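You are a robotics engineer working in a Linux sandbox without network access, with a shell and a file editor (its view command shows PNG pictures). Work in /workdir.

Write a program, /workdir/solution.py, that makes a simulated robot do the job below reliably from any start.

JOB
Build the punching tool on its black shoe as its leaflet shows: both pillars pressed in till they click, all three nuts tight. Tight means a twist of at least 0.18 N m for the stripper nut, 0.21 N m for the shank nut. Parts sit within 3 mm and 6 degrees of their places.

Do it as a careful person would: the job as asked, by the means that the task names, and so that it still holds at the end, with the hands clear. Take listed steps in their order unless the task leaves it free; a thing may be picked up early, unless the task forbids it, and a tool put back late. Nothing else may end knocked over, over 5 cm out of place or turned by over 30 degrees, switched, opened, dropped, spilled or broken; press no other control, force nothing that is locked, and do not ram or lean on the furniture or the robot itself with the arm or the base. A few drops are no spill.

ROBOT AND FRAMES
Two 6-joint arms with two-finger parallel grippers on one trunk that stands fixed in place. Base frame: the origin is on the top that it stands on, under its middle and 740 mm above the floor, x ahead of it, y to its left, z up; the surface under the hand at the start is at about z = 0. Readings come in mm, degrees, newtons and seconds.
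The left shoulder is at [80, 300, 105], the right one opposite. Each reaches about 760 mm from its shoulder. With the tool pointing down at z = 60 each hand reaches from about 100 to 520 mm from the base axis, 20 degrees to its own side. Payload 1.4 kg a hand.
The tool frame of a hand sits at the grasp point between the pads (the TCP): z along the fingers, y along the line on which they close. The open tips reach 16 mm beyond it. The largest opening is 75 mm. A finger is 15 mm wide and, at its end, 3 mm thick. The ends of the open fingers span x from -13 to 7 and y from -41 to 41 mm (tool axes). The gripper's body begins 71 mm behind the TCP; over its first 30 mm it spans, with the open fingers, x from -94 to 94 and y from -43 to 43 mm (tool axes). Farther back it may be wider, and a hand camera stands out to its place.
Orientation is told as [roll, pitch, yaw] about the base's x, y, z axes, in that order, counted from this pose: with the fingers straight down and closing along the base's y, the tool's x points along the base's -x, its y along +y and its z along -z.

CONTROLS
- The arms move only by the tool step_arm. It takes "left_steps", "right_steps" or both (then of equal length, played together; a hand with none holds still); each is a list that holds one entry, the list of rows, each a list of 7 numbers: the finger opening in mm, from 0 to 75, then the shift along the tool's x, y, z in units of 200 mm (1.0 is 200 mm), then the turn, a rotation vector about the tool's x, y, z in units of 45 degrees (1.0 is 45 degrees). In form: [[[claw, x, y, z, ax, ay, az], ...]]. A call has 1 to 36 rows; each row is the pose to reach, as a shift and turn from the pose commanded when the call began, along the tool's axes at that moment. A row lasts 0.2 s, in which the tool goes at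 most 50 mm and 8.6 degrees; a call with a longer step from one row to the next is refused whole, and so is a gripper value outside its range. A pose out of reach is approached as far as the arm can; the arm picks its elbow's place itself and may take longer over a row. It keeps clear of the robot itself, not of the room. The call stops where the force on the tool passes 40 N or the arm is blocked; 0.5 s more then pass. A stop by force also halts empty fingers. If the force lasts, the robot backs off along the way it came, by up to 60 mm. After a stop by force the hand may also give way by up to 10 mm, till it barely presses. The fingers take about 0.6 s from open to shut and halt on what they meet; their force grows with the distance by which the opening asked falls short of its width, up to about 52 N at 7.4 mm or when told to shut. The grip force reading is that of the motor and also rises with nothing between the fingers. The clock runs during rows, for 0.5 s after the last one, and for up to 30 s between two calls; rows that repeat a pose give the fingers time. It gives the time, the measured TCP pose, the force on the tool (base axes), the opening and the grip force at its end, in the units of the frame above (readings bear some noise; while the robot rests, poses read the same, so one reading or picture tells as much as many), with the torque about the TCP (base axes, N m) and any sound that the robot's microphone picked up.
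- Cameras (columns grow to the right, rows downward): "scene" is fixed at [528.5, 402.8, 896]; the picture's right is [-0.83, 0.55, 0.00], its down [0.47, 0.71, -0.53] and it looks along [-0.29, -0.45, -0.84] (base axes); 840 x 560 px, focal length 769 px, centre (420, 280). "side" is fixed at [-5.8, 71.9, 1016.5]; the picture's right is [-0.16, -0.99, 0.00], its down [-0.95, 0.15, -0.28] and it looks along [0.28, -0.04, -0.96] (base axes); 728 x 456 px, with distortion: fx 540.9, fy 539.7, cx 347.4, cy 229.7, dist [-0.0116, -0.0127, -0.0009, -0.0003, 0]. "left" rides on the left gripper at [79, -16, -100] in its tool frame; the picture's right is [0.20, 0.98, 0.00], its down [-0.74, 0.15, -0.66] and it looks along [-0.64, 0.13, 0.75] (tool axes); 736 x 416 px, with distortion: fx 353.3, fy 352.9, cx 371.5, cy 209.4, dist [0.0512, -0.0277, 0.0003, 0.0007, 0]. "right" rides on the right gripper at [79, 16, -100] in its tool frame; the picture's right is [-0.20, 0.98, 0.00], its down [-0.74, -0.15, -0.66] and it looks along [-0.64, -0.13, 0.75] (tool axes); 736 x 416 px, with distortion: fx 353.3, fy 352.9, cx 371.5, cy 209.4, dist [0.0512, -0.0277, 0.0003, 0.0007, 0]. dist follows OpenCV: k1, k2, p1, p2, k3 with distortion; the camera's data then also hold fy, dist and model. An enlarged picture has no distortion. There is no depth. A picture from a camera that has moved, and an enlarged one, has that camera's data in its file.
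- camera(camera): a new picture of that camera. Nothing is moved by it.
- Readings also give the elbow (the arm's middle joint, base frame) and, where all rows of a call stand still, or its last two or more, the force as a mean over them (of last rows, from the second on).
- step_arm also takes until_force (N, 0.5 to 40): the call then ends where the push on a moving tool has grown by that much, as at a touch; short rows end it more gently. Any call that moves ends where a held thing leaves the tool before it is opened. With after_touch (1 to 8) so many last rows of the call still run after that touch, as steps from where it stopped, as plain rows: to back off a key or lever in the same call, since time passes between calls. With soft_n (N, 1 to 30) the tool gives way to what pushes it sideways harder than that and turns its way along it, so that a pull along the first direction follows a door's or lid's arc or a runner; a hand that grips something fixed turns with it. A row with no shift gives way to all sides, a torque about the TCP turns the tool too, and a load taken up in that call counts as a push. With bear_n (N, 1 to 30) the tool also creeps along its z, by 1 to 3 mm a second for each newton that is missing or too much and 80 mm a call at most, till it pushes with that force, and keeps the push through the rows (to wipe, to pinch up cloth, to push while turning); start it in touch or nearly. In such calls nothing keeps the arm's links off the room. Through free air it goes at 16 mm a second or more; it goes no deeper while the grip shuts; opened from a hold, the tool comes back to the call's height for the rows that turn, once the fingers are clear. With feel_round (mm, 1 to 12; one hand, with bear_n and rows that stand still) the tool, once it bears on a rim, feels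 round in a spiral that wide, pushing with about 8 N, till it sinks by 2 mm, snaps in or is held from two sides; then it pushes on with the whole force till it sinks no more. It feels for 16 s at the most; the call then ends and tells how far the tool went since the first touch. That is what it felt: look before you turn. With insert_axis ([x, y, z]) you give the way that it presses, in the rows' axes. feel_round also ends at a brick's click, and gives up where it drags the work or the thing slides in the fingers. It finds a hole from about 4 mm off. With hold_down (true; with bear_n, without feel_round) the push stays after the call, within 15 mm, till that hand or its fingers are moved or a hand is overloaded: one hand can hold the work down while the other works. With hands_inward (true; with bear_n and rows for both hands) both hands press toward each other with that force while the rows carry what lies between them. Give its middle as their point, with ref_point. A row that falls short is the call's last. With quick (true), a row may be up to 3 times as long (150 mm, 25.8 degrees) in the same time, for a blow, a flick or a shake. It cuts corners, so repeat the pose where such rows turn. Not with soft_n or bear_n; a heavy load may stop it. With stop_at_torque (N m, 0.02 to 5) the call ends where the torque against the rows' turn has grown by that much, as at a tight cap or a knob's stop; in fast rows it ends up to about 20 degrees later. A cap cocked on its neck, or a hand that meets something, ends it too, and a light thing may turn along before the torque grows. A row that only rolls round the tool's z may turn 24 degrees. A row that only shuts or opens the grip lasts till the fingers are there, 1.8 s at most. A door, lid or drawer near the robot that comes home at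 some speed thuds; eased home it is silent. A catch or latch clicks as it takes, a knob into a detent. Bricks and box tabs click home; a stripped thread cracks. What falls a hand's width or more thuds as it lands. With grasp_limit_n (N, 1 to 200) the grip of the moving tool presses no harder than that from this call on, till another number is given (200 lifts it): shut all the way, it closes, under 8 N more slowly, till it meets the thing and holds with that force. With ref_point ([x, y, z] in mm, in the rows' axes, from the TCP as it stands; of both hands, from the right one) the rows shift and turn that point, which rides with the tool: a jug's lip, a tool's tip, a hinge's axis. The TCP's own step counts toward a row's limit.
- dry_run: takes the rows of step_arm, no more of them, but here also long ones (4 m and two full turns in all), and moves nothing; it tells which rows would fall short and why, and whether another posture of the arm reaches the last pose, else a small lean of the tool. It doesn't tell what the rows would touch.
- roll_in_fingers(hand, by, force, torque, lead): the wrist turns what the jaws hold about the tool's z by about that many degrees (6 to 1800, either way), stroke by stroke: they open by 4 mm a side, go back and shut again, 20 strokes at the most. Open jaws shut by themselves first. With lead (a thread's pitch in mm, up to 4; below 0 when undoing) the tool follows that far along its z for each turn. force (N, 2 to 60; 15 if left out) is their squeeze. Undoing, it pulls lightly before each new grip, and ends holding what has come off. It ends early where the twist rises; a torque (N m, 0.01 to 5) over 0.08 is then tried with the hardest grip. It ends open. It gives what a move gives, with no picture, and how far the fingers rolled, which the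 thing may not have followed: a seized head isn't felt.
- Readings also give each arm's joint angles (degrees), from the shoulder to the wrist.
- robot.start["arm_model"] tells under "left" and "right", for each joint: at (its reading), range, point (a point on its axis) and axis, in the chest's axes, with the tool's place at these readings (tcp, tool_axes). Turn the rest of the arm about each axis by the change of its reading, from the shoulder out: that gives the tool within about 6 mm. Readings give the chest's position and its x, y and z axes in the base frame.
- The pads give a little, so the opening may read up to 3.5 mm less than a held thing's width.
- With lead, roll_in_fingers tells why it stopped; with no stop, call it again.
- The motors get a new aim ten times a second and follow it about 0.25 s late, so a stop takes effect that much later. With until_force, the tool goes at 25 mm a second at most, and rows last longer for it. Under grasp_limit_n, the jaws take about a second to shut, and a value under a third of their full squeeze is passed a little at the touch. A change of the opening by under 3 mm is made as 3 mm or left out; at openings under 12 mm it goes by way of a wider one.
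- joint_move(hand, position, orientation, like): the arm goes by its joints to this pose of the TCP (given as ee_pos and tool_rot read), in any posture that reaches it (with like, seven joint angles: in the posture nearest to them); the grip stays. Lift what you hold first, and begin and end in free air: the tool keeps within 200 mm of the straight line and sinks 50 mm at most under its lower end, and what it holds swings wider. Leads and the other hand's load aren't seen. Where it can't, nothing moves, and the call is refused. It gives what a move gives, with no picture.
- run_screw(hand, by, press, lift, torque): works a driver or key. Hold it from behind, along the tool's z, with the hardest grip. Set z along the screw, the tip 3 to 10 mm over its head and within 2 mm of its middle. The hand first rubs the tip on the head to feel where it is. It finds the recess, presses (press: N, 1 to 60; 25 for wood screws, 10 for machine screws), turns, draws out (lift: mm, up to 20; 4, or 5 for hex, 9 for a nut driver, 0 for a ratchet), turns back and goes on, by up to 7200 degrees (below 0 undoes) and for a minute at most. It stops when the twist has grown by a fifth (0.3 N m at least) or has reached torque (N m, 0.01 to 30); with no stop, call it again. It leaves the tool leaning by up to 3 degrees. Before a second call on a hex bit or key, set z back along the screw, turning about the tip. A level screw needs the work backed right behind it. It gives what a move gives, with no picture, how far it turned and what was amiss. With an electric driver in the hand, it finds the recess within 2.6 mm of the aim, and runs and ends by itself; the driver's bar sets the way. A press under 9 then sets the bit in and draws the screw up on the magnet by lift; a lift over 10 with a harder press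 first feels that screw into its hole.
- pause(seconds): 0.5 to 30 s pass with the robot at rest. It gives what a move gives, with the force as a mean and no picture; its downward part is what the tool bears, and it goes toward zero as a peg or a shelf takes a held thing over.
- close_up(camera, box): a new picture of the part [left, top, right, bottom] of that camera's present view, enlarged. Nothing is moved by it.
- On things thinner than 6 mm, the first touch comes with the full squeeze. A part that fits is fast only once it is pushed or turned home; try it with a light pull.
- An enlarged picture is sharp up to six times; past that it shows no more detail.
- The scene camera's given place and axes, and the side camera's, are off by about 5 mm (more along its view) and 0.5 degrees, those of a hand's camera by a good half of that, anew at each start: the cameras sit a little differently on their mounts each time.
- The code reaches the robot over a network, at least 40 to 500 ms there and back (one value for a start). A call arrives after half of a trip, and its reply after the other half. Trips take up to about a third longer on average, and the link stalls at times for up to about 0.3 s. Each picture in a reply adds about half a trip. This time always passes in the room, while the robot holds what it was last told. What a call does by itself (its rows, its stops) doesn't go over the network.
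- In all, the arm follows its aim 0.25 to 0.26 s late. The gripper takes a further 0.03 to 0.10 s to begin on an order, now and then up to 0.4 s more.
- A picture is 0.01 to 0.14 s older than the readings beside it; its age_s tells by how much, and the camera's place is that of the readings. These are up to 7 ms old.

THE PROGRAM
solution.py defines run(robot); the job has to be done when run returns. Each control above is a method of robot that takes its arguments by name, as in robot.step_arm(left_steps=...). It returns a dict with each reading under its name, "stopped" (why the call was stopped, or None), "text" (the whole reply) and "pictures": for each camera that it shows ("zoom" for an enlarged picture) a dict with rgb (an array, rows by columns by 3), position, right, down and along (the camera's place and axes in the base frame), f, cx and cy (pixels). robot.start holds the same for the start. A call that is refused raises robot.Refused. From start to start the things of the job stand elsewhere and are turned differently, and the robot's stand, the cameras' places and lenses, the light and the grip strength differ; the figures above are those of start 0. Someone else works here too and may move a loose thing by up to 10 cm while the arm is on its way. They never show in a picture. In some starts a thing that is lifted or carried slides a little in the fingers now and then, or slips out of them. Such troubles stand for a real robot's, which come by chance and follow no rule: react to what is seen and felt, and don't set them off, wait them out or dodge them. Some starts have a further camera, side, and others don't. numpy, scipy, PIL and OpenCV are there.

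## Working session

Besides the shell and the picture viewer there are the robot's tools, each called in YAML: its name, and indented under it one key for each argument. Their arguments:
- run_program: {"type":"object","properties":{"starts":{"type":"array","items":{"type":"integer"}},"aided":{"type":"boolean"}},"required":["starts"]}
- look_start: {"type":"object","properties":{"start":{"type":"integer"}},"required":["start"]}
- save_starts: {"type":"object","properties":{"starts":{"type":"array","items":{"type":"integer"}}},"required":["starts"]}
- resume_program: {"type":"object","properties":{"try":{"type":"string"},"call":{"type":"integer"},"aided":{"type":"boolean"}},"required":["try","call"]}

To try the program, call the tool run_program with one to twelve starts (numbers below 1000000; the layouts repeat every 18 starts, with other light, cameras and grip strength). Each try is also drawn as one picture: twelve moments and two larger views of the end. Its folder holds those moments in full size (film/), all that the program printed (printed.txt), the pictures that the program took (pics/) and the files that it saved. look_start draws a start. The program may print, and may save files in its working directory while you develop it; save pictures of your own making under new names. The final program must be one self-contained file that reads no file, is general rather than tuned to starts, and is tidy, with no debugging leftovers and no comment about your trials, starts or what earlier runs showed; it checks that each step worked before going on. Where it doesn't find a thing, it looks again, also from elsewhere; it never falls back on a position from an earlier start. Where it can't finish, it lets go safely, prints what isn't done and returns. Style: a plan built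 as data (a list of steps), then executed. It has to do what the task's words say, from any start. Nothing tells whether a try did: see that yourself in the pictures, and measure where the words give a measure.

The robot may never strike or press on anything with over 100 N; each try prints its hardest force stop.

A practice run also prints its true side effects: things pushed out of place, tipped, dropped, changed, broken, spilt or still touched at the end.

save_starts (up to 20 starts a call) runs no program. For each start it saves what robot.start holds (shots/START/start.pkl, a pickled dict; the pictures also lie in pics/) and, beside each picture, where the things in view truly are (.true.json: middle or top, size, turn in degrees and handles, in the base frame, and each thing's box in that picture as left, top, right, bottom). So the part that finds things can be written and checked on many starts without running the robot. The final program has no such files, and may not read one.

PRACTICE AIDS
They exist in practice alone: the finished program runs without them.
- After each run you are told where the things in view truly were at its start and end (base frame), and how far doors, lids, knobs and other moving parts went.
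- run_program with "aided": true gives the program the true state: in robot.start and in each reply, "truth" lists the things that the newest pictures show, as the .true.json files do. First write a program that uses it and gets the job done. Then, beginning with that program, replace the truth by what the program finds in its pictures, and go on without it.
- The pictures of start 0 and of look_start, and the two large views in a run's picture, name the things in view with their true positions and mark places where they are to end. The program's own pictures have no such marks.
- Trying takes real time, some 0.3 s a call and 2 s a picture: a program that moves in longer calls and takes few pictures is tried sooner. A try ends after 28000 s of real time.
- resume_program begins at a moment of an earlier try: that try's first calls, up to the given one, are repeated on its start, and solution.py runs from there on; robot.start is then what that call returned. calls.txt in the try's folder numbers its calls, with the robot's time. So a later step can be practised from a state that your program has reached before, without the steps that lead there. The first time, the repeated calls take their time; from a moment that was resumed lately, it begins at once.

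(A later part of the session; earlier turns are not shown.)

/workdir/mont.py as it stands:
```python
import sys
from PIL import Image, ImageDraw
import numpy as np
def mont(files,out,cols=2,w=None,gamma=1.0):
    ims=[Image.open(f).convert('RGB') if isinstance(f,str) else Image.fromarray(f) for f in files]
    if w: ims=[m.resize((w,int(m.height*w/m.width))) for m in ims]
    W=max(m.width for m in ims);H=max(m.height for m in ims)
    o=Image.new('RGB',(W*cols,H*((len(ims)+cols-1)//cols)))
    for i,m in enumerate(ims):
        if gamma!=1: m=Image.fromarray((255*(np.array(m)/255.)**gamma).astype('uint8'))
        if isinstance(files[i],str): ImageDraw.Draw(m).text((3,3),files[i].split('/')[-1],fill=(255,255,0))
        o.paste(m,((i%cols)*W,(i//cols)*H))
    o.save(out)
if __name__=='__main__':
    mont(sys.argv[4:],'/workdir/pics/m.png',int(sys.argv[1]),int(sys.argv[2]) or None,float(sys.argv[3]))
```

```bash
cd /workdir && cat src/e_arm.py src/h_grasp.py src/i_route.py; cat dev/harness.py
```

```text
# ---------------------------------------------------------------- driving an arm

FRICTION_LAG = np.array([.15, .2, .25, .25, .2, .17]) * DEG
STIFFNESS = np.array([80, 80, 80, 40, 10, 10])  # N m a radian
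PLAY = np.array([.11, 0, 0, 0, 0, 0]) * DEG
ERROR_USUAL = np.r_[np.zeros(6), np.array([0, .05, .3, .2]) * DEG, np.zeros(5)]
ERROR_SPREAD = np.r_[np.array([.5, .7, .7, 2, 2, 2, .04, .05, .2, .2]) * DEG, 7, 7, 2, .6 * DEG, .6 * DEG]
LINK_WEIGHTS = [(1, (0, 0, 130), -11.8 * UP), (2, (-45, 0, 130), -9.8 * UP), (3, (0, 0, 40), -4.4 * UP),
                (4, (0, 0, 20), -3.9 * UP), (5, (-35, 0, -95), -6.9 * UP)]
UPPER_ARM_SHAPE = Shape(99.).lathe([(48, -30), (48, UPPER_ARM + 40)])
FOREARM_SHAPE = Shape(99.).lathe([(45, -30), (45, FOREARM[1] + 30)], x=-55)


def joint_torques(q, loads):
    """What these loads (link, place on it, force in N) put on each joint, in N m."""
    frames = links(np.eye(4), q)
    out = np.zeros(np.shape(q))
    for link, place, force in loads:
        point = carry(frames[link], np.array([place]))[..., 0, :]
        for joint, axis in enumerate((2, 1, 1, 1, 0, 2)[:link + 1]):
            frame = frames[min(joint, 4)]
            out[..., joint] += np.sum(np.cross(point - frame[..., :3, 3], force) * frame[..., :3, axis], -1) / 1000
    return out


GUARDED_HAND = np.vstack([beads((-84, -36, -69), (-13, -36, -69), (-13, 36, -69), (-84, 36, -69), radius=25, pitch=40),
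                          beads((-20, -25, -35), (-20, 25, -35), radius=18, pitch=60),
                          [(-8, -21, 6, 6), (-8, 21, 6, 6), (-44, 0, -140, 21)]])
GUARDED_POLE = np.vstack([[(0, 0, 38, 55)], beads((-2, 0, 80), (-142, 0, 460), radius=32, pitch=35)])
GUARDED_FOOT = beads((0, -75, -95), (0, 75, -95), radius=54, pitch=35)
GUARDED_TURRET = np.vstack([[(25, 0, 0, 48)], beads((0, 0, -90), (0, 0, 27), radius=45, pitch=30)])
GUARDED_UPPER_ARM = beads((-4, 0, 35), (-4, 0, 260), radius=48, pitch=35)


def guard_room(side, motors):
    """About how many mm the hand has left before the robot stops it short of its own body."""
    def placed(frame, balls):
        return carry(frame, balls[:, :3]), balls[:, 3]

    def apart(one, other):
        squares = sum((one[0][..., :, None, k] - other[0][..., None, :, k]) ** 2 for k in range(3))
        return (np.sqrt(squares) - one[1][:, None] - other[1]).min((-1, -2))

    shoulder = shift(*SHOULDERS[side])
    turret, upper, _, wrist, _, tool = links(shoulder, motors)
    hand = placed(tool, np.vstack([GUARDED_HAND, (78, CAMERA_Y[side], -113, 17)]))
    wrist = placed(wrist, np.array([(0, 0, 45, 42)]))
    trunk = placed(np.eye(4), GUARDED_POLE), placed(turret, GUARDED_TURRET)
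    return np.min([apart(*pair) for pair in itertools.product((hand, wrist), trunk)]
                  + [apart(hand, placed(upper, GUARDED_UPPER_ARM)), apart(hand, placed(shoulder, GUARDED_FOOT))], 0)


class Arm:
    """One arm. Its readings are off by errors: six joint offsets, four sags, its base's shift and lean."""

    def __init__(self, robot, name):
        self.robot, self.name = robot, name
        self.errors, self.given_base = ERROR_USUAL, shift(*SHOULDERS[name])
        self.held = self.grasp = None  # the thing in the fingers, and the way it is held
        self.hold = self.gripped = None  # its pose in the tool frame: as last seen, and as it was gripped
        self.heard = ''
        self.barred = np.zeros((0, 6))  # joint angles that the robot has turned down
        self.motors, self.slack = None, np.zeros(6)  # slack: where the links lie within their gears' play
        self.take_in(robot.start)
        self.aim, self.opening = self.motors, 75.
        self.lens = Lens(robot.start['pictures'][name])
        self.mount = self.given_mount = inv(self.reading) @ self.lens.given

    def take_in(self, reply):
        roll, pitch, yaw = np.radians(reply[self.name + '_tool_rot'])
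        self.take_reading(shift(*reply[self.name + '_ee_pos'])
                          @ turn('z', yaw) @ turn('y', pitch) @ turn('x', roll) @ TOOL_DOWN)
        self.width, self.force = reply[self.name + '_width'], np.array(reply[self.name + '_force'])
        self.heard += ' '.join(re.findall('heard: .*', reply.get('text', '')))
        return reply

    def take_reading(self, pose):
        self.reading = pose
        self.turn_motors(joints_for(self.given_base, pose))
        if self.held:
            self.held.pose = self.tool @ self.hold

    def turn_motors(self, motors):
        if self.motors is not None:
            self.slack = np.clip(self.slack + self.motors - motors, -PLAY, PLAY)
        self.motors = motors

    def error(self, q, errors=None):
        errors = self.errors if errors is None else errors
        return errors[:6] + np.r_[0, errors[6:10], 0] * joint_torques(q, LINK_WEIGHTS)

    def spare(self, q):
        """By how many radians the arm is clear of its ends, its own body and what is barred, at true joint angles."""
        motors = q - self.errors[:6]
        spare = np.array(np.minimum(joint_room(q) + 2 * DEG, joint_room(motors)))
        near = spare > -9 * DEG
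        barred = norm(q[near][:, None] - self.barred, axis=2).min(1, initial=9) - 4 * DEG
        spare[near] = np.min([spare[near], barred, (2 + guard_room(self.name, motors[near]) / 3) * DEG], 0)
        return spare

    def base_for(self, errors):
        return self.given_base @ nudge(np.r_[errors[10:], 0])

    @property
    def base(self):
        return self.base_for(self.errors)

    @property
    def joints(self):
        return self.motors + self.slack + self.error(self.motors)

    @property
    def tool(self):
        return forward(self.base, self.joints)

    @property
    def eye(self):
        return self.tool @ self.mount

    @property
    def has_lost_hold(self):
        return self.held and self.width < self.grasp.width - 7

    def lens_at(self, q):
        """The hand's camera as it would stand at these joint angles."""
        lens = copy.copy(self.lens)
        lens.pose = forward(self.base, q) @ self.mount
        lens.screens = [(hand_shape(round(self.width)), inv(self.mount), 6.)]
        return lens

    def locate(self, view):
        """Gives a new picture of the hand's camera its true pose."""
        self.take_reading(view.given @ inv(self.given_mount))
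        view.pose = self.eye

    def screens(self, camera):
        """The arm's own parts as they may hide things from a camera."""
        frames = inv(camera) @ np.array(links(self.base, self.joints))
        return [(UPPER_ARM_SHAPE, frames[1], 0.), (FOREARM_SHAPE, frames[2], 0.),
                (hand_shape(round(self.width)), frames[5], 1.5)]

    def rows(self, aims, opening):
        """The robot's argument that takes the motors to these angles, row by row."""
        steps = [step_of(pose) for pose in inv(forward(self.base, self.aim)) @ forward(self.base, aims)]
        for before, step in zip(steps, steps[1:]):
            if norm(step[3:] - before[3:]) > np.pi:
                step[3:] -= 2 * np.pi * unit(step[3:])
        return {self.name + '_steps': [[[float(opening), *(step[:3] / 200).tolist(), *(step[3:] / (45 * DEG)).tolist()]
                                        for step in steps]]}

    def vet(self, aims):
        """Asks the robot, without moving, whether it would go through these motor angles."""
        aims = aims[np.unique(np.linspace(0, len(aims) - 1, 36).round().astype(int))]
        answer = self.robot.dry_run(**self.rows(aims, self.opening))['text']
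        short = re.search(r'fall short: rows? (\d+)', answer)
        if short:
            barred = aims[[int(short[1]) - 1] + [-1] * ('no clear posture' in answer)]
            self.barred = np.vstack([self.barred, barred + self.error(barred)])
            raise Barred(f'the {self.name} arm cannot go that way')

    def play(self, aims, opening=None, **options):
        """Sends one row for each set of motor angles."""
        opening = self.opening if opening is None else opening
        reply = self.robot.step_arm(**self.rows(aims, opening), **options)
        for aim in () if reply['stopped'] else aims[:-2]:
            self.turn_motors(aim)
        self.take_in(reply)
        self.opening = opening
        gave_way = reply['stopped'] or 'out of reach' in reply['text'] or 'bear_n' in options
        self.aim = self.motors if gave_way else aims[-1]
        if self.has_lost_hold:
            raise Trouble(f'the {self.held.kind.name} has slipped out of the fingers')
        return reply

    def aims_for(self, path, stride, swivel=7. * DEG, bearing=0.):
        """Motor angles along a path of true joint angles, at most stride mm and swivel apart.

        They allow for friction and a held part's weight, and let that part or the fingertips bear down by some newtons.
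        """
        path = np.array(path)
        path = np.vstack([self.motors + self.slack, path - self.error(path - self.error(path))])
        fine = np.vstack([np.linspace(a, b, 12, endpoint=False) for a, b in zip(path, path[1:])] + [path[-1]])
        poses = forward(self.base, fine)
        moves = inv(poses[:-1]) @ poses[1:]
        effort = np.maximum(norm(moves[:, :3, 3], axis=1) / stride,
                            Rotation.from_matrix(moves[:, :3, :3]).magnitude() / swivel)
        effort = np.r_[0, np.cumsum(effort + 1e-9)]
        marks = np.linspace(0, effort[-1], int(effort[-1] * 1.04) + 2)[1:]
        aims = np.stack([np.interp(marks, effort, column) for column in fine.T], 1)
        point = carry(self.hold, self.held.kind.middle[None])[0] if self.held else (0, 0, 16)
        weight = 9.8 * self.held.kind.mass if self.held else 0.
        droop = joint_torques(aims, [(5, point, (bearing - weight) * UP)]) / STIFFNESS
        return aims - droop + (FRICTION_LAG + PLAY) * np.tanh(np.diff(aims, axis=0, prepend=path[:1]) / (.05 * DEG))

    def follow(self, path, stride, opening=None):
        """Goes along true joint angles in free air. A miss at the end shows how the robot's command has drifted."""
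        if opening is not None and abs(opening - self.opening) > 1:
            self.grip(opening)
        aims = self.aims_for(path, stride)
        self.vet(aims)
        for first in range(0, len(aims), 36):
            reply = self.play(aims[first:first + 36])
            if reply['stopped'] or abs(self.motors - aims[:first + 36][-1]).max() > 4 * DEG:
                self.reset_aim()
                raise Trouble(f"the {self.name} arm was stopped on its way ({reply['stopped']})")
        self.aim = self.aim + .6 * np.clip(self.joints - path[-1], -DEG, DEG)

    def line_to(self, goal):
        """True joint angles along the straight way to a tool pose."""
        start = self.tool
        step = step_of(inv(start) @ goal)
        count = 1 + int(norm(step[:3]) / 12 + norm(step[3:]) / .15)
        path = joints_for(self.base, np.array([start @ nudge(step * k / count) for k in range(1, count + 1)]))
        if not (self.spare(path) > min(self.spare(self.joints), 0) - 1.5 * DEG).all():
            raise NoWay(f'the {self.name} arm cannot reach along its way')
        return path

    def slide(self, goal, stride=15.):
        self.follow(self.line_to(goal), stride)

    def draw_off(self, goal, stride):
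        """Slides towards a pose in free air, as far as the arm can."""
        start = self.tool
        for share in (1, .75, .5, .25):
            with contextlib.suppress(NoWay):
                return self.slide(start @ nudge(share * step_of(inv(start) @ goal)), stride)

    def grip(self, opening, **options):
        return self.play(self.aim[None], opening, **options)

    def reset_aim(self):
        """After a touch the robot's command is unknown; a move by joints to where it stands sets it."""
        angles = Rotation.from_matrix((self.reading @ TOOL_DOWN)[:3, :3]).as_euler('xyz', degrees=True)
        self.aim = self.motors
        with contextlib.suppress(self.robot.Refused):
            self.take_in(self.robot.joint_move(hand=self.name, position=self.reading[:3, 3].tolist(),
                                               orientation=angles.tolist()))


# ---------------------------------------------------------------- choosing grasps

APPROACH, HOVER = 50., 15.
# How the open fingers may come round a part: their opening beyond its width, their offset from its middle,
# and by how much a finger's back may brush a neighbour of a low part.
ENTRIES = [(20, 0, 0), (13, 0, 0), (8, 0, 0), (8, -3, 0), (8, 3, 0), (8, -3, 3.5), (8, 3, 3.5)]


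class Grasp:
    """A way to hold a kind of part: at one of its grips or aside from it, leaning about the line of closing."""

    def __init__(self, kind, height, width, depth, tilt, aside=0.):
        self.kind, self.width, self.tilt, self.aside = kind, width, tilt, aside
        self.makeshift = aside or (height, width, depth) in kind.handles
        along, across = (aside, 0) if kind.round else (0, aside)
        tips = 1.5 + depth * abs(np.cos(tilt)) + 6 * abs(np.sin(tilt))  # they must not stick out beyond the part
        height = max(height + along, tips) if np.cos(tilt) > -.01 else min(height + along, kind.size[2] - tips)
        self.hand = shift(x=across, z=height) @ turn('y', tilt) @ TOOL_DOWN @ shift(z=depth - 16)
        self.blind = kind is PUNCH and abs(tilt - 35 * DEG) < 19 * DEG  # its head hides its shaft from the camera


@functools.cache
def grasps_for(kind):
    """All grasps in which the hand touches the part with its pads alone."""
    tilts = np.arange(-135, 136, 5 if kind is SHANK else 7.5) * DEG
    holds = [(grip, 0) for grip in (*kind.grips, *kind.handles)] + [(kind.grips[0], aside) for aside in kind.asides]
    grasps = [Grasp(kind, *grip, tilt, aside) for (grip, aside), tilt in itertools.product(holds, tilts)]

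    def fits(grasp):
        balls = hand_balls('left', grasp.width + 2)
        return (kind.shape.distance(carry(grasp.hand, balls[:, :3])) > balls[:, 3]).all()
    return list(filter(fits, grasps))


def crowding(arm, q, things, openings, offset, brush):
    """What the nearness of other things costs, for pairs of joint angles and the hand offset along its closing."""
    centres, radii = body_balls(arm, q, *openings)
    centres += offset * forward(arm.base, q)[..., None, :3, 1]
    gap, floor = gaps(centres, radii, things), centres[..., 2] - radii
    fingers = gap[..., radii < 6].min((0, 2))
    body = np.minimum(gap, floor)[..., radii > 6].min((0, 2))
    cost = 4 * np.exp(-fingers.clip(0) / 2.5) - fingers.clip(-9, 0) + 4 * np.exp(-body.clip(0) / 7)
    return np.where((fingers > .3 - brush) & (body > 2) & (floor.min((0, 2)) > .2), cost, np.inf)


class Options:
    """How well an arm can hold a part at a pose, for each grasp and each spin round the part's axis.

    rise is how far the hand has to move off from there: straight up if it carries the part.
    """

    def __init__(self, arm, grasps, pose, things, rise, carried):
        kind, upright = grasps[0].kind, abs(pose[2, 2]) > .9
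        spins = np.arange(0, 360, 15 if kind.round and upright else 180) * DEG
< truncated lines 296-359 >
...or (yaw, stance), zone in itertools.product(stances, (-300, -110, 80)):
        x, y = np.mgrid[150:441:20, zone - 90:zone + 91:20].reshape(2, -1)
        poses = on_table(stance, x, y, yaw * DEG)
        centres = carry(poses, balls[:, :3])
        gap = np.minimum(gaps(centres, balls[:, 3], cell.all_but(thing), 60.), border - centres[..., 1]).min(1)
        best = np.argmax(gap - .08 * np.hypot(x - 300, y - zone))
        if gap[best] > 20:
            rests.append(poses[best])
    return rests


def first_leg(cell, things, lead_in):
    """How to begin the cheapest way of one of the parts to one of the seats, with up to two rests."""
    starts = [Station(cell, thing, levelled(thing)) for thing in things]
    ends = [Station(cell, things[0], cell.shoe.pose @ seat, lead_in + HOVER, True, seat) for seat in cell.seats]
    ways = [[Leg(cell, thing, start, end)] for thing, start in zip(things, starts) for end in ends]

    def cost(way):
        return sum(leg.cost + RELAY_COST for leg in way) - RELAY_COST

    for thing, start in zip(things, starts):
        if min(map(cost, ways)) > EASY and np.isfinite(start.costs).any():
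            rests = [Station(cell, thing, pose) for pose in free_rests(cell, thing)]
            firsts = [Leg(cell, thing, start, rest) for rest in rests]
            lasts = [min((Leg(cell, thing, rest, end) for end in ends), key=lambda leg: leg.cost) for rest in rests]
            for (first, one), (other, last) in itertools.product(zip(firsts, rests), zip(rests, lasts)):
                ways.append([first, last] if one is other else [first, Leg(cell, thing, one, other), last])
    best = min(ways, key=cost)
    if not np.isfinite(cost(best)):
        raise NoWay(f'there is no way to bring the {things[0].kind.name} to its seat')
    return best[0]


def next_leg(cell, things, lead_in):
    """The next carry towards a seat; a neighbour that leans on one of the parts or hems them in goes first."""
    def gap(other):
        balls = load_balls(other.kind)
        return gaps(carry(other.pose, balls[:, :3]), balls[:, 3], things, 60.).min()

    neighbours = sorted((other for other in cell.loose() if other not in things and gap(other) < 60), key=gap)
    if not any(other.propped and gap(other) < 3 for other in neighbours):
        with contextlib.suppress(NoWay):
            return first_leg(cell, things, lead_in)
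    for other in neighbours:
        start = Station(cell, other, levelled(other))
        legs = [Leg(cell, other, start, Station(cell, other, pose)) for pose in free_rests(cell, other)]
        if any(np.isfinite(leg.cost) for leg in legs):
            return min(legs, key=lambda leg: leg.cost)
    return first_leg(cell, things, lead_in)
"""Practice only: logging proxy, overlays, checkpoints, truth."""
import sys,pickle,json,glob,time,os,io
sys.path.insert(0,'/workdir/dev');sys.path.insert(0,'/workdir')
from load import load
load(globals())
from mont import mont
from PIL import Image
np.set_printoptions(suppress=True,linewidth=200,precision=2)
LOG=None;DRY=0;G=globals()
def log(*a):
    global LOG
    if LOG is None: LOG=open('log.txt','a')
    print(*a,file=LOG,flush=True)
def say(*a): print(*a,flush=True);log('>>',*a)
class Proxy:
    def __init__(s,robot): s.r=robot;s.start=robot.start;s.Refused=robot.Refused;s.n=0;s.truth=[];s.t=robot.start.get('time_s',0);s.last=robot.start;s.real=0
    def __getattr__(s,name):
        f=getattr(s.r,name)
        def call(**kw):
            t=time.time();r=f(**kw);s.n+=1;s.real+=time.time()-t
            if 'truth' in r and r.get('pictures'): s.truth=r['truth']
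            if 'time_s' in r:
                s.t=r['time_s'];s.last=r;h=kw.get('hand') or ('left' if 'left_steps' in kw else 'right')
                extra=[l for l in r['text'].split('\n') if not l.startswith(('time_s','left_','right_','chest')) and 'joints allow' not in l]
                log(s.n,name,h,'t',s.t,'rows',len(kw.get(h+'_steps',[[]])[0]),{k:v for k,v in kw.items() if 'steps' not in k and k not in('hand','position','orientation')} or '',r[h+'_ee_pos'],r[h+'_tool_rot'],'F',r[h+'_force'],'T',r[h+'_ft_torque'],'w',r[h+'_width'],r[h+'_grip_force'],r['stopped'] or '',' | '.join(extra))
            elif name=='dry_run':
                s.n-=DRY
                if 'every row' not in r['text']: log(s.n,'VET',r['text'][:250].replace('\n',' '))
            else: log(s.n,name,kw)
            return r
        return call
KINDS={k.name:k for k in G.values() if isinstance(k,Kind)}
KINDS['row of the leaflets']=BACKDROP
NAMES={'die shoe':SHOE,'die spring':SPRING,'round die':DIE,'stripper bar':BAR,'punch plate':PLATE,'round punch':PUNCH,'guide pillar':PILLAR,'stripper nut':NUT,'shank nut':SHANK}
def true_pose(t):
    k=NAMES[t['name']];c=t['centre'];yaw=t['yaw']*DEG
    if t['tilt']>45:
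        p=on_table(k.lying,0,0,yaw+(np.pi if k is SHANK else 0));m=p[:3,:3]@k.middle+p[:3,3];return shift(c[0]-m[0],c[1]-m[1])@p
    return shift(c[0],c[1],t['foot_top_z'][0])@turn('z',yaw+(np.pi/2 if k is BAR else 0))
def truth_things(truth):
    out=[Thing(NAMES[t['name']],true_pose(t)) for t in truth if t['name'] in NAMES]
    p=[t for t in out if t.kind is PUNCH][0].pose[:3,3]
    return out+[Thing(RACK,on_table(RACK.standing,p[0],p[1],np.pi/2)),Thing(LEAFLET,shift(p[0]+115,p[1]-199)),Thing(LEAFLET,shift(p[0]+112,p[1]+395))]
def layout_truth(n):
    T={}
    for f in glob.glob(f'/workdir/shots/{n%18}/pics/*.true.json'):
        for t in json.load(open(f))['things']: T[(t['name'],tuple(t['centre']))]=t
    return list(T.values())
def start_number(): return int(os.getcwd().split('start')[-1].split('_')[0])
def rgb_of(view,gamma=.7): return np.ascontiguousarray((255*((np.exp(view.image)-14).clip(0,255)/255)**gamma).astype('uint8'))
def draw(im,view,shape,pose,screens=(),col=(0,255,0)):
    p,a,n=view.outline(shape,pose,screens)
    for u in view.project(a): cv2.circle(im,(int(u[0]*16),int(u[1]*16)),14,col,-1,cv2.LINE_AA,4)
    return im
CUR={}
def watch():
    f0=G['fit']
    def fit(sightings,start,*a,**k):
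        x,C=f0(sightings,start,*a,**k)
        if CUR.get('mute'): return x,C
        os.makedirs('fits',exist_ok=True);n=CUR['robot'].n
        for v in {s.view for s in sightings}:
            im=CUR['im'] if CUR.get('view') is v else rgb_of(v)
            for s in sightings:
                if s.view is v: draw(im,v,s.shape,s.place(x),s.screens)
            CUR['im'],CUR['view']=im,v
            Image.fromarray(im).save('fits/%04d.jpg'%n,quality=88)
        pickle.dump([(s.view.pose,s.place(x),s.support,next((k.name for k in KINDS.values() if k.shape is s.shape),None),s.view.screens[0][1] if s.view.screens else None) for s in sightings],open('fits/%04d.pkl'%n,'ab'))
        log('   fit',x[:3],np.degrees(x[3:6]),'sd',np.sqrt(np.diag(C))[:3],'sup',[(round(s.support,2),s.count) for s in sightings])
        return x,C
    G['fit']=fit
    s0=Cell.snap
    def snap(cell,camera,*a,**k):
        v=s0(cell,camera,*a,**k);os.makedirs('snaps',exist_ok=True);w=copy.copy(v);w.image=None;w.answers={}
        jpg=cv2.imencode('.png',np.rint(np.exp(v.image)-14).clip(0,255).astype('uint8'))[1] if CUR.get('keep',True) else None
        with open('snaps/%04d_%s.pkl'%(CUR['robot'].n,sys._getframe(1).f_code.co_name),'wb') as f: P(f).dump((cell,w,jpg,camera.name,CUR.get('subject')))
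        return v
    Cell.snap=snap
    l0=Cell.look_at
    def look_at(cell,arm,thing,*a,**k):
        CUR['subject']=thing;m=thing.middle;r=l0(cell,arm,thing,*a,**k);log('LOOK',thing.kind.name,m,thing.middle-m,r,thing.propped);CUR['subject']=None;return r
    Cell.look_at=look_at
    c0=Cell.check_seat
    def check_seat(cell,arm,thing,lead_in,looks):
        CUR['subject']=thing;m=CUR.get('mute');CUR['mute']=True;r=c0(cell,arm,thing,lead_in,looks);CUR['mute']=m;log('   doubts',[(round(float(d[0])+.35,2),round(d[1])) for d in looks]);log('SEAT',thing.kind.name,r,thing.seat is not None);CUR['subject']=None;return r
    Cell.check_seat=check_seat
    n0=G['next_leg']
    def next_leg(*a):
        t=time.time();l=n0(*a);log('LEG',l.thing.kind.name,l.arm.name,'tilt',round(l.grasp.tilt/DEG),'cost',round(l.cost,1),'seat' if l.end.seat is not None else l.end.pose[:3,3],'%.0fs'%(time.time()-t));return l
    G['next_leg']=next_leg
    p0=Arm.play
    def play(arm,*a,**k):
        r=p0(arm,*a,**k);i=CUR.get('ins')
        if i and i.arm is arm and arm.held is i.thing and i.height<i.lead_in+8: log('   AT',(inv(i.cell.shoe.pose@i.seat)@arm.held.pose)[:3,3].round(1),sys._getframe(1).f_code.co_name)
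        return r
    Arm.play=play
    i0=Insertion.__init__
    def init(s,*a): i0(s,*a);CUR['ins']=s
    Insertion.__init__=init
    m0=Cell.settle
    def settle(*a):
        m=CUR.get('mute');CUR['mute']=True;r=m0(*a);CUR['mute']=m;log('   settle',round(r[0],2));return r
    Cell.settle=settle
class P(pickle.Pickler):
    def persistent_id(s,o):
        if isinstance(o,Proxy): return 'robot'
        if isinstance(o,Kind): return o.name
class U(pickle.Unpickler):
    def persistent_load(s,p): return CUR.get('robot') if p=='robot' else KINDS[p]
    def find_class(s,m,n): return G[n] if n in G and m in('harness','__main__','builtins','dbg') and isinstance(G[n],type) else super().find_class(m,n)
def save(cell,tag,extra=None):
    r=CUR['robot'];os.makedirs('ck',exist_ok=True)
    with open('ck/%04d_%s.pkl'%(r.n,tag),'wb') as f: P(f).dump((r.n,r.t,cell,extra))
    say('ck',r.n,tag,'t',r.t,'real',round(time.time()-CUR['t0']),'in calls',round(r.real))
def restore(path):
    n,t,cell,extra=U(open(glob.glob('/workdir/runs/'+path)[0],'rb')).load()
    if CUR.get('robot'): CUR['robot'].n=n
    for a in cell.arms: a.__dict__.setdefault('heard','');hasattr(a.lens,'greys') or setattr(a.lens,'greys',list(greys_of(path.split('/')[0],a.name)));a.__dict__.setdefault('barred',np.zeros((0,6)))
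    cell.__dict__.setdefault('anchor',levelled(cell.shoe) if hasattr(cell.shoe,'propped') else None)
    cell.__dict__.setdefault('tried',[]);cell.__dict__.setdefault('seats',[])
    for t in cell.things: t.__dict__.setdefault('propped',False);t.__dict__.setdefault('trust',.1)
    return cell,extra
def load_snap(path):
    cell,v,png,name,thing=U(open(glob.glob('/workdir/runs/'+path)[0],'rb')).load()
    cell.__dict__.setdefault('tried',[]);cell.__dict__.setdefault('seats',[])
    for t in cell.things: t.__dict__.setdefault('trust',0.)
    v.image=np.log(cv2.imdecode(png,1).astype(np.float32)+14)
    if 'grey' not in v.__dict__: v.grey=np.median(v.image[:len(v.image)//2:5,::5]@TINTS,(0,1)) if 'scan' in path or name not in SHOULDERS else np.median(greys_of(path.split('/')[0],name),0)
    return cell,v,name,thing
@functools.cache
def greys_of(run,name): return [s[2].grey for s in itertools.islice(snaps(run+'/snaps/*_scan.pkl'),20) if s[3]==name]
def begin(robot):
    CUR['robot']=Proxy(robot);CUR['t0']=time.time();watch();return CUR['robot']
def off(arm,goal): 
    e=inv(goal)@arm.tool;return np.r_[arm.tool[:3,3]-goal[:3,3],np.degrees(step_of(e)[3:])]
def gauge(c,T):
    S=[t for t in T if t.kind is SHOE][0].pose
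    if S[:2,0]@c.shoe.pose[:2,0]<0: S=S@turn('z',np.pi)
    return c.shoe.pose@inv(S)
def report(c,T):
    Gg=gauge(c,T);o=['G%s'%np.rint(step_of(Gg)[[0,1,5]]*[1,1,573]).astype(int)]
    for t in c.things:
        L=[x for x in T if x.kind is t.kind]
        if L and t.kind is not SHOE and t.seat is None:
            x=min(L,key=lambda x:norm(x.middle-t.middle));d=t.middle-Thing(t.kind,Gg@x.pose).middle
            o.append('%s%s%s%s'%(t.kind.name.split()[-1][:5] if t.kind is not SHANK else 'shank','P'*int(t.propped),np.rint(d).astype(int),'' if not t.on_its_side else 'a%d'%(angle_between(t.pose[:3,2],x.pose[:3,2])/DEG)))
    return ' '.join(o)
def judged(v,shape,pose,screens=(),im=None,gamma=.7):
    im=rgb_of(v,gamma) if im is None else im
    p,a,n=v.outline(shape,inv(v.pose)@pose,screens)
    if len(p)<2: return im
    size=a[:,2]/v.f;px=v.project(a);miss,clear=v.find_edges(px,n,max(2.,.6/np.median(size)));ok=clear*(abs(miss)<np.maximum(1.2,.5/size))
    for u,k in zip(px,ok): cv2.circle(im,(int(u[0]*16),int(u[1]*16)),18,(int(255*(1-k)),int(255*k),0),-1,cv2.LINE_AA,4)
    return im
def snaps(pat,kinds=None):
    for f in sorted(glob.glob('/workdir/runs/'+pat)):
        f=f[len('/workdir/runs/'):];cell,v,name,thing=load_snap(f)
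        if kinds is None or (thing and thing.kind in kinds): yield f,cell,v,name,thing
def true_for(f,cell,thing):
    T=truth_things(layout_truth(int(f.split('start')[1].split('/')[0].split('_')[0])));Gg=gauge(cell,T)
    return min([Thing(t.kind,Gg@t.pose) for t in T if t.kind is thing.kind],key=lambda t:norm(t.middle-thing.middle))

import traceback
def drive(robot,ck=None,first=0,last=99):
    rec=bool(ck and "trouble" in ck)
    robot=begin(robot);CUR['keep']=True
    if ck: cell,first=restore(ck)
    else: cell=Cell(robot)
    notes=[]
    for k,step in list(enumerate(PLAN))[first:last]:
        log('STEP',k,step.what)
        for attempt in range(ATTEMPTS):
            try:
                if attempt or rec: rec=False;G['recover'](cell)
                if attempt==2: G['check_parts'](cell)
                step.action(cell,*step.arguments);break
            except Exception as e:
                if not isinstance(e,Trouble): log(traceback.format_exc())
                say('!',k,robot.n,str(e)[:100],'/'.join(f.name for f in traceback.extract_tb(e.__traceback__)[1:5]))
                os.makedirs('ck',exist_ok=True)
                with open('ck/%04d_trouble.pkl'%robot.n,'wb') as f: P(f).dump((robot.n,robot.t,cell,k))
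        else:
            say('GAVE UP at',k,step.what)
            with contextlib.suppress(Trouble,robot.Refused): G['recover'](cell)
            return cell
        os.makedirs('ck',exist_ok=True)
        with open('ck/%04d_s%02d.pkl'%(robot.n,k+1),'wb') as f: P(f).dump((robot.n,robot.t,cell,k+1))
        log('ck',robot.n,k+1,'t',robot.t,'real',round(time.time()-CUR['t0']))
        if k==1: log(report(cell,truth_things(layout_truth(start_number()))))
    say('DONE t',robot.t,'real',round(time.time()-CUR['t0']));return cell

def inject(plan):
    """plan: {kind name: share of the carry}; lets the part fall once there."""
    p0=Arm.play
    def play(arm,aims,*a,**k):
        if arm.held and arm.held.kind.name in plan and sys._getframe(3).f_code.co_name=='travel':
            n=max(1,round(len(aims)*plan.pop(arm.held.kind.name)));p0(arm,aims[:n],*a,**k)
            t=arm.held;arm.held=None;cell=sys._getframe(3).f_locals['self']
            say('DROP',t.kind.name,CUR['robot'].n,np.rint(carry(inv(cell.shoe.pose),t.middle[None])[0]).astype(int))
            p0(arm,arm.aim[None],arm.width+6);arm.held=t;return p0(arm,arm.aim[None],0)
        return p0(arm,aims,*a,**k)
    Arm.play=play
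def random_drops(count):
    rng=np.random.default_rng(start_number());names=[k.name for k in STOCK if k.grips]
    inject({n:rng.uniform(.1,1) for n in rng.choice(names,count,replace=False)})
```

```bash
cd /workdir && sed -n 50,80p src/h_grasp.py; sed -n 1,48p src/i_route.py; ls runs/063_start148/pics | tail -12; tail -60 runs/063_start148/calls.txt | awk '{printf "%s:%s:%s  ", $1,$2,$4}'
```

```text
    rise is how far the hand has to move off from there: straight up if it carries the part.
    """

    def __init__(self, arm, grasps, pose, things, rise, carried):
        kind, upright = grasps[0].kind, abs(pose[2, 2]) > .9
        spins = np.arange(0, 360, 15 if kind.round and upright else 180) * DEG
        if kind.round and not upright:
            spins = (spins + np.array([[0], [-15], [15]]) * DEG).ravel()
        tools = pose @ turn('z', spins) @ np.array([grasp.hand for grasp in grasps])[:, None]
        ends = [shift(z=z) @ tools for z in (kind.drop / 2, rise)] if carried else [tools, backed_off(tools, rise)]
        q = joints_for(arm.base, np.array(ends))
        spare = arm.spare(q).min(0)
        within_reach = (spare > 2 * DEG) & (tools[..., 2, 2] < -.1)
        widths = np.array([[grasp.width] for grasp in grasps])
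        entries = np.array([(9, 0, 0)] if carried else ENTRIES[:-2] if upright and kind.size[2] > 30 else ENTRIES)
        costs = np.full((len(entries), *spare.shape), np.inf)
        for (cost, (play, offset, brush)), width in itertools.product(zip(costs, entries), np.unique(widths)):
            least = 8 / play + abs(offset) + 3 * brush
            live = within_reach & (widths == width) & (costs.min(0) > least)
            if live.any():
                cost[live] = least + crowding(arm, q[:, live], things, (width, width + play), offset, brush)
        play, offset, _ = np.moveaxis(entries[costs.argmin(0)], -1, 0)
        self.tools, self.opening = tools @ shift(y=offset), widths + play
        self.detour = np.nan_to_num(abs(q[1] - arm.joints).max(-1))
        self.cost = (costs.min(0) + 3 * np.exp(-spare.clip(0) / (6 * DEG)) + 2 * (1 + tools[..., 2, 2])
                     + 12 * tools[..., 2, 1] ** 2 + 6 * (1 + (tools @ arm.mount)[..., 2, 2]) ** 2)
        self.best = self.cost.min(1)


# ---------------------------------------------------------------- planning a part's way

RELAY_COST, EASY = 3., 8.


class Station:
    """A pose on a part's way, with what it costs each arm to hold the part there in each grasp."""

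    def __init__(self, cell, thing, pose, rise=APPROACH, carried=False, seat=None):
        self.pose, self.seat = pose, seat
        grasps, others = grasps_for(thing.kind), cell.all_but(thing)
        self.costs = np.array([Options(arm, grasps, pose, others, rise, carried).best for arm in cell.arms])
        self.costs += [abs(grasp.aside) / 30 for grasp in grasps]
        for arm, tilt in cell.tried[1:]:
            self.costs[cell.arms.index(arm)] += [np.exp(-16 * (grasp.tilt - tilt) ** 2) for grasp in grasps]
        if carried:
            self.costs += [np.inf if grasp.makeshift else 2 * grasp.blind for grasp in grasps]


class Leg:
    """The best way to carry a part from one station to another in one grasp."""

    def __init__(self, cell, thing, start, end):
        total = start.costs + end.costs
        arm, grasp = np.unravel_index(np.argmin(total), total.shape)
        self.thing, self.end, self.cost = thing, end, total[arm, grasp]
        self.arm, self.grasp = cell.arms[arm], grasps_for(thing.kind)[grasp]


def free_rests(cell, thing, tilt=0.):
    """Poses on the table for a part held at this tilt: in three zones, for each heading, where it has most room."""
    kind, balls, rests = thing.kind, load_balls(thing.kind), []
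    lies, short = kind.overturns and thing.pose[2, 2] < -.5, 0.
    if kind.round:
        lies = kind.size[2] > 50 or thing.pose[2, 2] < .9 or abs(tilt) > 35 * DEG
        short = 7.5 * DEG * (thing.pose[2, 2] < -.9)  # from its head, the hand cannot turn it quite onto its side
    stances = [(yaw, about(kind.lying[2, 3] * UP, [0, 0, 0, 0, short, 0]) @ kind.lying)
               for yaw in range(0, 360, 45) if lies]
    stances += [(yaw, kind.standing) for yaw in ([0] if kind.round else range(0, 180, 45)) if kind.size[2] < 50]
    border = max((rack.corners[:, 1].max() + 50 for rack in cell.all_of(RACK)), default=100)  # of the work place
    for (yaw, stance), zone in itertools.product(stances, (-300, -110, 80)):
        x, y = np.mgrid[150:441:20, zone - 90:zone + 91:20].reshape(2, -1)
        poses = on_table(stance, x, y, yaw * DEG)
        centres = carry(poses, balls[:, :3])
        gap = np.minimum(gaps(centres, balls[:, 3], cell.all_but(thing), 60.), border - centres[..., 1]).min(1)
        best = np.argmax(gap - .08 * np.hypot(x - 300, y - zone))
634_zoom.json
634_zoom.png
640_zoom.json
640_zoom.png
644_zoom.json
644_zoom.png
647_zoom.json
647_zoom.png
665_zoom.json
665_zoom.png
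668_zoom.json
668_zoom.png
584:790.5:close_up  585:790.8:dry_run  586:792.5:step_arm  587:793.5:step_arm  588:793.5:dry_run  589:794.7:step_arm  590:794.8:close_up  591:795.1:dry_run  592:797.5:step_arm  593:797.6:dry_run  594:797.6:close_up  595:798.5:dry_run  596:799.5:step_arm  597:799.5:close_up  598:800.3:dry_run  599:801.3:step_arm  600:802.9:step_arm  601:808.4:step_arm  602:809.2:joint_move  603:817.0:step_arm  604:821.3:step_arm  605:822.1:joint_move  606:829.5:step_arm  607:833.6:step_arm  608:834.4:joint_move  609:842.0:step_arm  610:846.1:step_arm  611:846.9:joint_move  612:847.0:dry_run  613:848.5:step_arm  614:848.6:close_up  615:849.5:dry_run  616:850.8:step_arm  617:850.9:close_up  618:852.4:joint_move  619:853.2:joint_move  620:853.2:dry_run  621:854.4:step_arm  622:854.4:dry_run  623:855.4:joint_move  624:856.2:joint_move  625:857.2:joint_move  626:858.1:joint_move  627:859.1:joint_move  628:859.9:joint_move  629:860.9:joint_move  630:861.6:joint_move  631:862.7:joint_move  632:863.5:joint_move  633:864.5:joint_move  634:865.3:joint_move  635:866.3:joint_move  636:867.1:joint_move  637:874.7:step_arm  638:882.1:step_arm  639:889.4:step_arm  640:890.2:joint_move  641:891.2:step_arm  642:891.2:dry_run  643:893.0:step_arm  
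```

```bash
cd /workdir && dev/py /workdir/mont.py 4 460 .7 $(ls runs/063_start148/pics/*.png | sort -V | tail -8 | sed 's#^#/workdir/#')
```

```text
(no output)
```

View /workdir/pics/m.png

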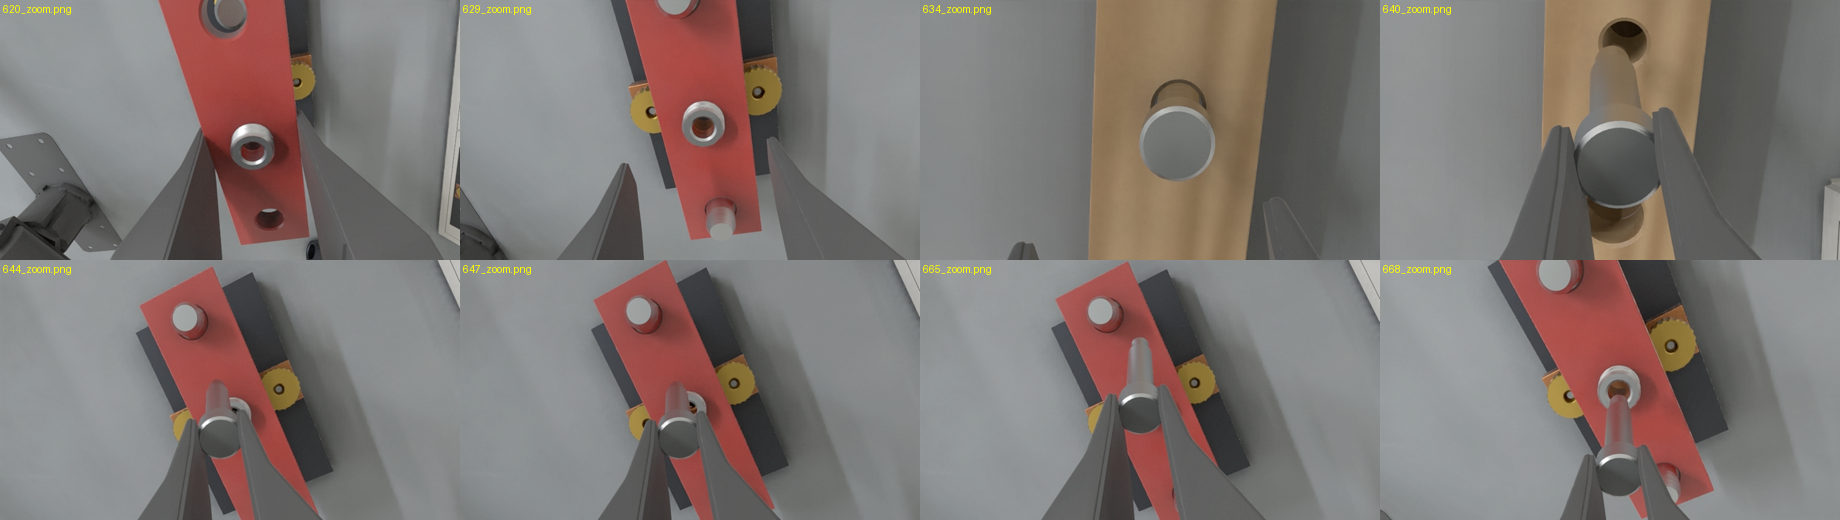

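save_starts:
  starts: [148,151,145]

```text
shots/148: start.pkl, pics/000_scene.true.json, pics/000_right.true.json, pics/000_left.true.json, pics/000_side.true.json
shots/151: start.pkl, pics/000_scene.true.json, pics/000_right.true.json, pics/000_left.true.json, pics/000_side.true.json
shots/145: start.pkl, pics/000_scene.true.json, pics/000_right.true.json, pics/000_left.true.json, pics/000_side.true.json
```

```bash
cd /workdir && cat src/f_room.py; grep -n "def replanning" -A14 src/*.py; grep -n "^class \(Trouble\|NoWay\|Barred\)" -A2 src/*.py; cat dev/holds.py dev/seats.py; ls runs/063_start148/pics | sort -V | head -12; cat runs/063_start148/pics/640_zoom.json
```

```text
# ---------------------------------------------------------------- keeping clear of things

@functools.cache
def hand_balls(side, *openings):
    """Balls that fill the fingers at each of these openings, the gripper and its camera, in the tool frame."""
    finger = np.vstack([
        beads((4, 4, -10), (5, 1.4, 14.6), (-4.4, 1.4, 14.6), (-24, 1.4, -10), (-31, 1.4, -20), radius=1.4, pitch=5),
        beads((5, 6, -11), (5, 3.6, 2), (-14, 3.6, 2), (-25, 6, -11), radius=1.4, pitch=7),
        beads((2, 6, -22), (-30, 6, -22), radius=5.5, pitch=9),
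        beads((0, 9, -36), (-40, 9, -36), radius=8.5, pitch=12),
        beads((-3, 12, -54), (-62, 12, -54), radius=13, pitch=16)])
    finger = np.vstack([finger + [0, opening / 2, 0, 0] for opening in openings])
    eye = CAMERA_Y[side]
    body = [beads((-82, y, z), (-2, y, z), radius=18, pitch=20) for y in (-31, 0, 31) for z in (-74, -92)]
    return np.vstack([finger, finger * [1, -1, 1, 1], *body, [(84, eye, -107, 25)],
                      beads((-10, 0, -125), (70, eye, -115), radius=15, pitch=20),
                      beads((-44, 0, -120), (-44, 0, -166), radius=42, pitch=30)])


ARM_BALLS = [(1, beads((0, 0, 165), (0, 0, UPPER_ARM), radius=48, pitch=50)),
             (2, beads((-45, 0, 0), (FOREARM[0], 0, FOREARM[1]), radius=42, pitch=50)),
             (3, np.array([(0, 0, 45, 50.)]))]


def load_balls(kind):
    """Balls that fill a part, in its own frame."""
    half = kind.size / 2
    if kind.round:
        radius = min(half[0], half[2])
        return beads((0, 0, radius / 2), (0, 0, 2 * kind.middle[2] - radius / 2), radius=half[0], pitch=8)
    edge = min(half[2], 8)
    x, y = half[:2] - edge / 2
    return beads((x, y, edge), (-x, y, edge), (-x, -y, edge), (x, -y, edge), (x, y, edge), radius=edge, pitch=14)


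def body_balls(arm, q, *openings, load=None):
    """Centres and radii of the balls that fill an arm at joint angles q; load is (kind, hold)."""
    frames = links(arm.base, q)
    groups = [(frames[k], balls) for k, balls in [(5, hand_balls(arm.name, *map(round, openings))), *ARM_BALLS]]
    if load:
        groups.append((frames[5] @ load[1], load_balls(load[0])))
    return (np.concatenate([carry(frame, balls[:, :3]) for frame, balls in groups], -2),
            np.concatenate([balls[:, 3] for _, balls in groups]))


def gaps(centres, radii, things, cap=30.):
    """For each ball its distance from the nearest of the things, up to cap."""
    radii = np.broadcast_to(radii, centres.shape[:-1])
    out = np.full(radii.shape, cap)
    flat, reach = centres.reshape(-1, 3), radii.max() + cap
    low, high = flat.min(0) - reach, flat.max(0) + reach
    for thing in things:
        corners = thing.corners
        first, last = corners.min(0), corners.max(0)
        if (first < high).all() and (last > low).all():
            near = (np.maximum(first - centres, centres - last).max(-1) < radii + cap)
            gap = thing.kind.shape.distance(carry(inv(thing.pose), centres[near])) - radii[near]
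            out[near] = np.minimum(out[near], gap)
    return out


def find_way(arm, goal, room, rng, margin=14.):
    """Joint angles to pass on the way to a goal so that room(path) keeps a margin, save near the ends."""
    start = arm.joints
    ends = room(np.array([start, goal])) - 1.5

    def clear(a, b):
        path = np.linspace(a, b, 3 + int(abs(b - a).max() / (2.2 * DEG)))
        need = np.minimum(margin, np.minimum(ends[0] + 2 * margin * abs(path - start).max(1),
                                             ends[1] + 2 * margin * abs(path - goal).max(1)))
        return all((room(path[k::3]) >= need[k::3]).all() for k in (1, 2, 0))

    if clear(start, goal):
        return [goal]
    trees = [[[start]], [[goal]]]
    for attempt in range(250):
        grown, other = trees[attempt % 2], trees[1 - attempt % 2]
        branch = grown[rng.integers(len(grown)) if attempt > 12 else 0]
        span = rng.uniform(.3, 1.) * (1 + attempt / 60)
        via = (branch[-1] + rng.uniform(0, .5) * (other[0][0] - branch[-1])
               + span * (np.array([0, -14, -6, 0, 0, 0]) + rng.normal(size=6) * [5, 7, 9, 12, 8, 10]) * DEG)
        via = via.clip(JOINT_LOW + 6 * DEG, JOINT_HIGH - 6 * DEG)
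        if not clear(branch[-1], via):
            continue
        grown.append(branch + [via])
        for twig in sorted(other, key=lambda twig: len(twig) + norm(twig[-1] - via))[:3]:
            if clear(via, twig[-1]):
                way = (grown[-1] + twig[::-1])[::1 if attempt % 2 == 0 else -1]
                for k in range(len(way) - 2, 0, -1):
                    if clear(way[k - 1], way[k + 1]):
                        del way[k]
                return way[1:]
    if margin > 10:
        return find_way(arm, goal, room, rng, margin / 2)
    raise NoWay('no clear way for the arm')
src/a_geom.py:35:def replanning(action):
src/a_geom.py-36-    """Lets an action begin anew a few times where the robot bars one of its moves."""
src/a_geom.py-37-    @functools.wraps(action)
src/a_geom.py-38-    def attempt(*arguments, **options):
src/a_geom.py-39-        for _ in range(5):
src/a_geom.py-40-            with contextlib.suppress(Barred):
src/a_geom.py-41-                return action(*arguments, **options)
src/a_geom.py-42-        return action(*arguments, **options)
src/a_geom.py-43-    return attempt
src/a_geom.py-44-
src/a_geom.py-45-
src/a_geom.py-46-# ---------------------------------------------------------------- poses
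src/a_geom.py-47-
src/a_geom.py-48-def shift(x=0., y=0., z=0.):
src/a_geom.py-49-    out = np.zeros(np.broadcast(x, y, z).shape + (4, 4)) + np.eye(4)
src/a_geom.py:23:class Trouble(Exception):
src/a_geom.py-24-    """A step did not work out."""
src/a_geom.py-25-
--
src/a_geom.py:27:class NoWay(Trouble):
src/a_geom.py-28-    """A move was not begun, since it is out of reach or blocked."""
src/a_geom.py-29-
--
src/a_geom.py:31:class Barred(NoWay):
src/a_geom.py-32-    """The robot would not make a move that seemed fine. That is noted, so a new plan will go round it."""
src/a_geom.py-33-
from harness import *
pat,part,parts=sys.argv[1],int(sys.argv[2]),int(sys.argv[3]);N=collections.Counter()
for d in sorted(glob.glob('/workdir/runs/'+pat))[part::parts]:
    run=d.split('/')[-1]
    for tag in sys.argv[4:]:
      for f,cell,v,name,thing in snaps(run+'/snaps/*[0-9]_%s.pkl'%tag):
        arm=[a for a in cell.arms if a.name==name][0];N[tag]+=1;n=f.split('/')[-1][:4];t0=time.time()
        try:
            if tag=='check_seat':
                cell.snap=lambda *a:v;D=[];r=cell.check_seat(arm,thing,[s.arguments[3] for s in PLAN if s.action is mount and s.arguments[0] is thing.kind][0],D)
                if not r: print(run[-3:],n,'seat',thing.kind.name,r,[round(d[0]) for d in D],'%.1fs'%(time.time()-t0))
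            else:
                g=arm.gripped;check_hold(arm,v)
                if arm.gripped is not g: s=step_of(inv(g)@arm.gripped);print(run[-3:],n,'slid',arm.held.kind.name,s[:3].round(),(s[3:]/DEG).round())
        except Trouble as e: print(run[-3:],n,e)
print(N)
from harness import *
M=[s.arguments for s in PLAN if s.action is mount];D=collections.defaultdict(list)
for d in sorted(glob.glob('/workdir/runs/05[347]*'))[int(sys.argv[1])::2]:
  for f,cell,v,name,thing in itertools.chain(*(snaps(d.split('/')[-1]+'/snaps/*_%s.pkl'%t) for t in ('check_seat','go_in','press_home'))):
    try: cell.find_shoe(v)
    except Trouble: continue
    def sup(t): return max(cell.match([v],t,[.7,.7,2,.015,.015,.015],0,t.pose@shift(z=r))[2] for r in (0,))
    if 'check' in f: D[thing.kind.name,'full'].append(sup(thing))
    for kind,count,seats,lead in M:
        if len(cell.fitted(kind))<count:
            s=[s for s in seats if not any(np.allclose(s[:2,3],t.seat[:2,3]) for t in cell.fitted(kind))][0]
            D[kind.name,'empty'].append(sup(Thing(kind,cell.shoe.pose@s)));break
pickle.dump(D,open('/tmp/s%s.pkl'%sys.argv[1],'wb'))
000_left.json
000_left.png
000_right.json
000_right.png
000_scene.json
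000_scene.png
000_side.json
000_side.png
001_zoom.json
001_zoom.png
004_zoom.json
004_zoom.png
{"position": [402.2, 101.7, 240.3], "right": [0.9966, 0.0733, -0.0375], "down": [0.0823, -0.8838, 0.4605], "along": [0.0006, -0.462, -0.8868], "f": 1280.7, "cx": 353.8, "cy": 359.3, "age_s": 0.044}
```

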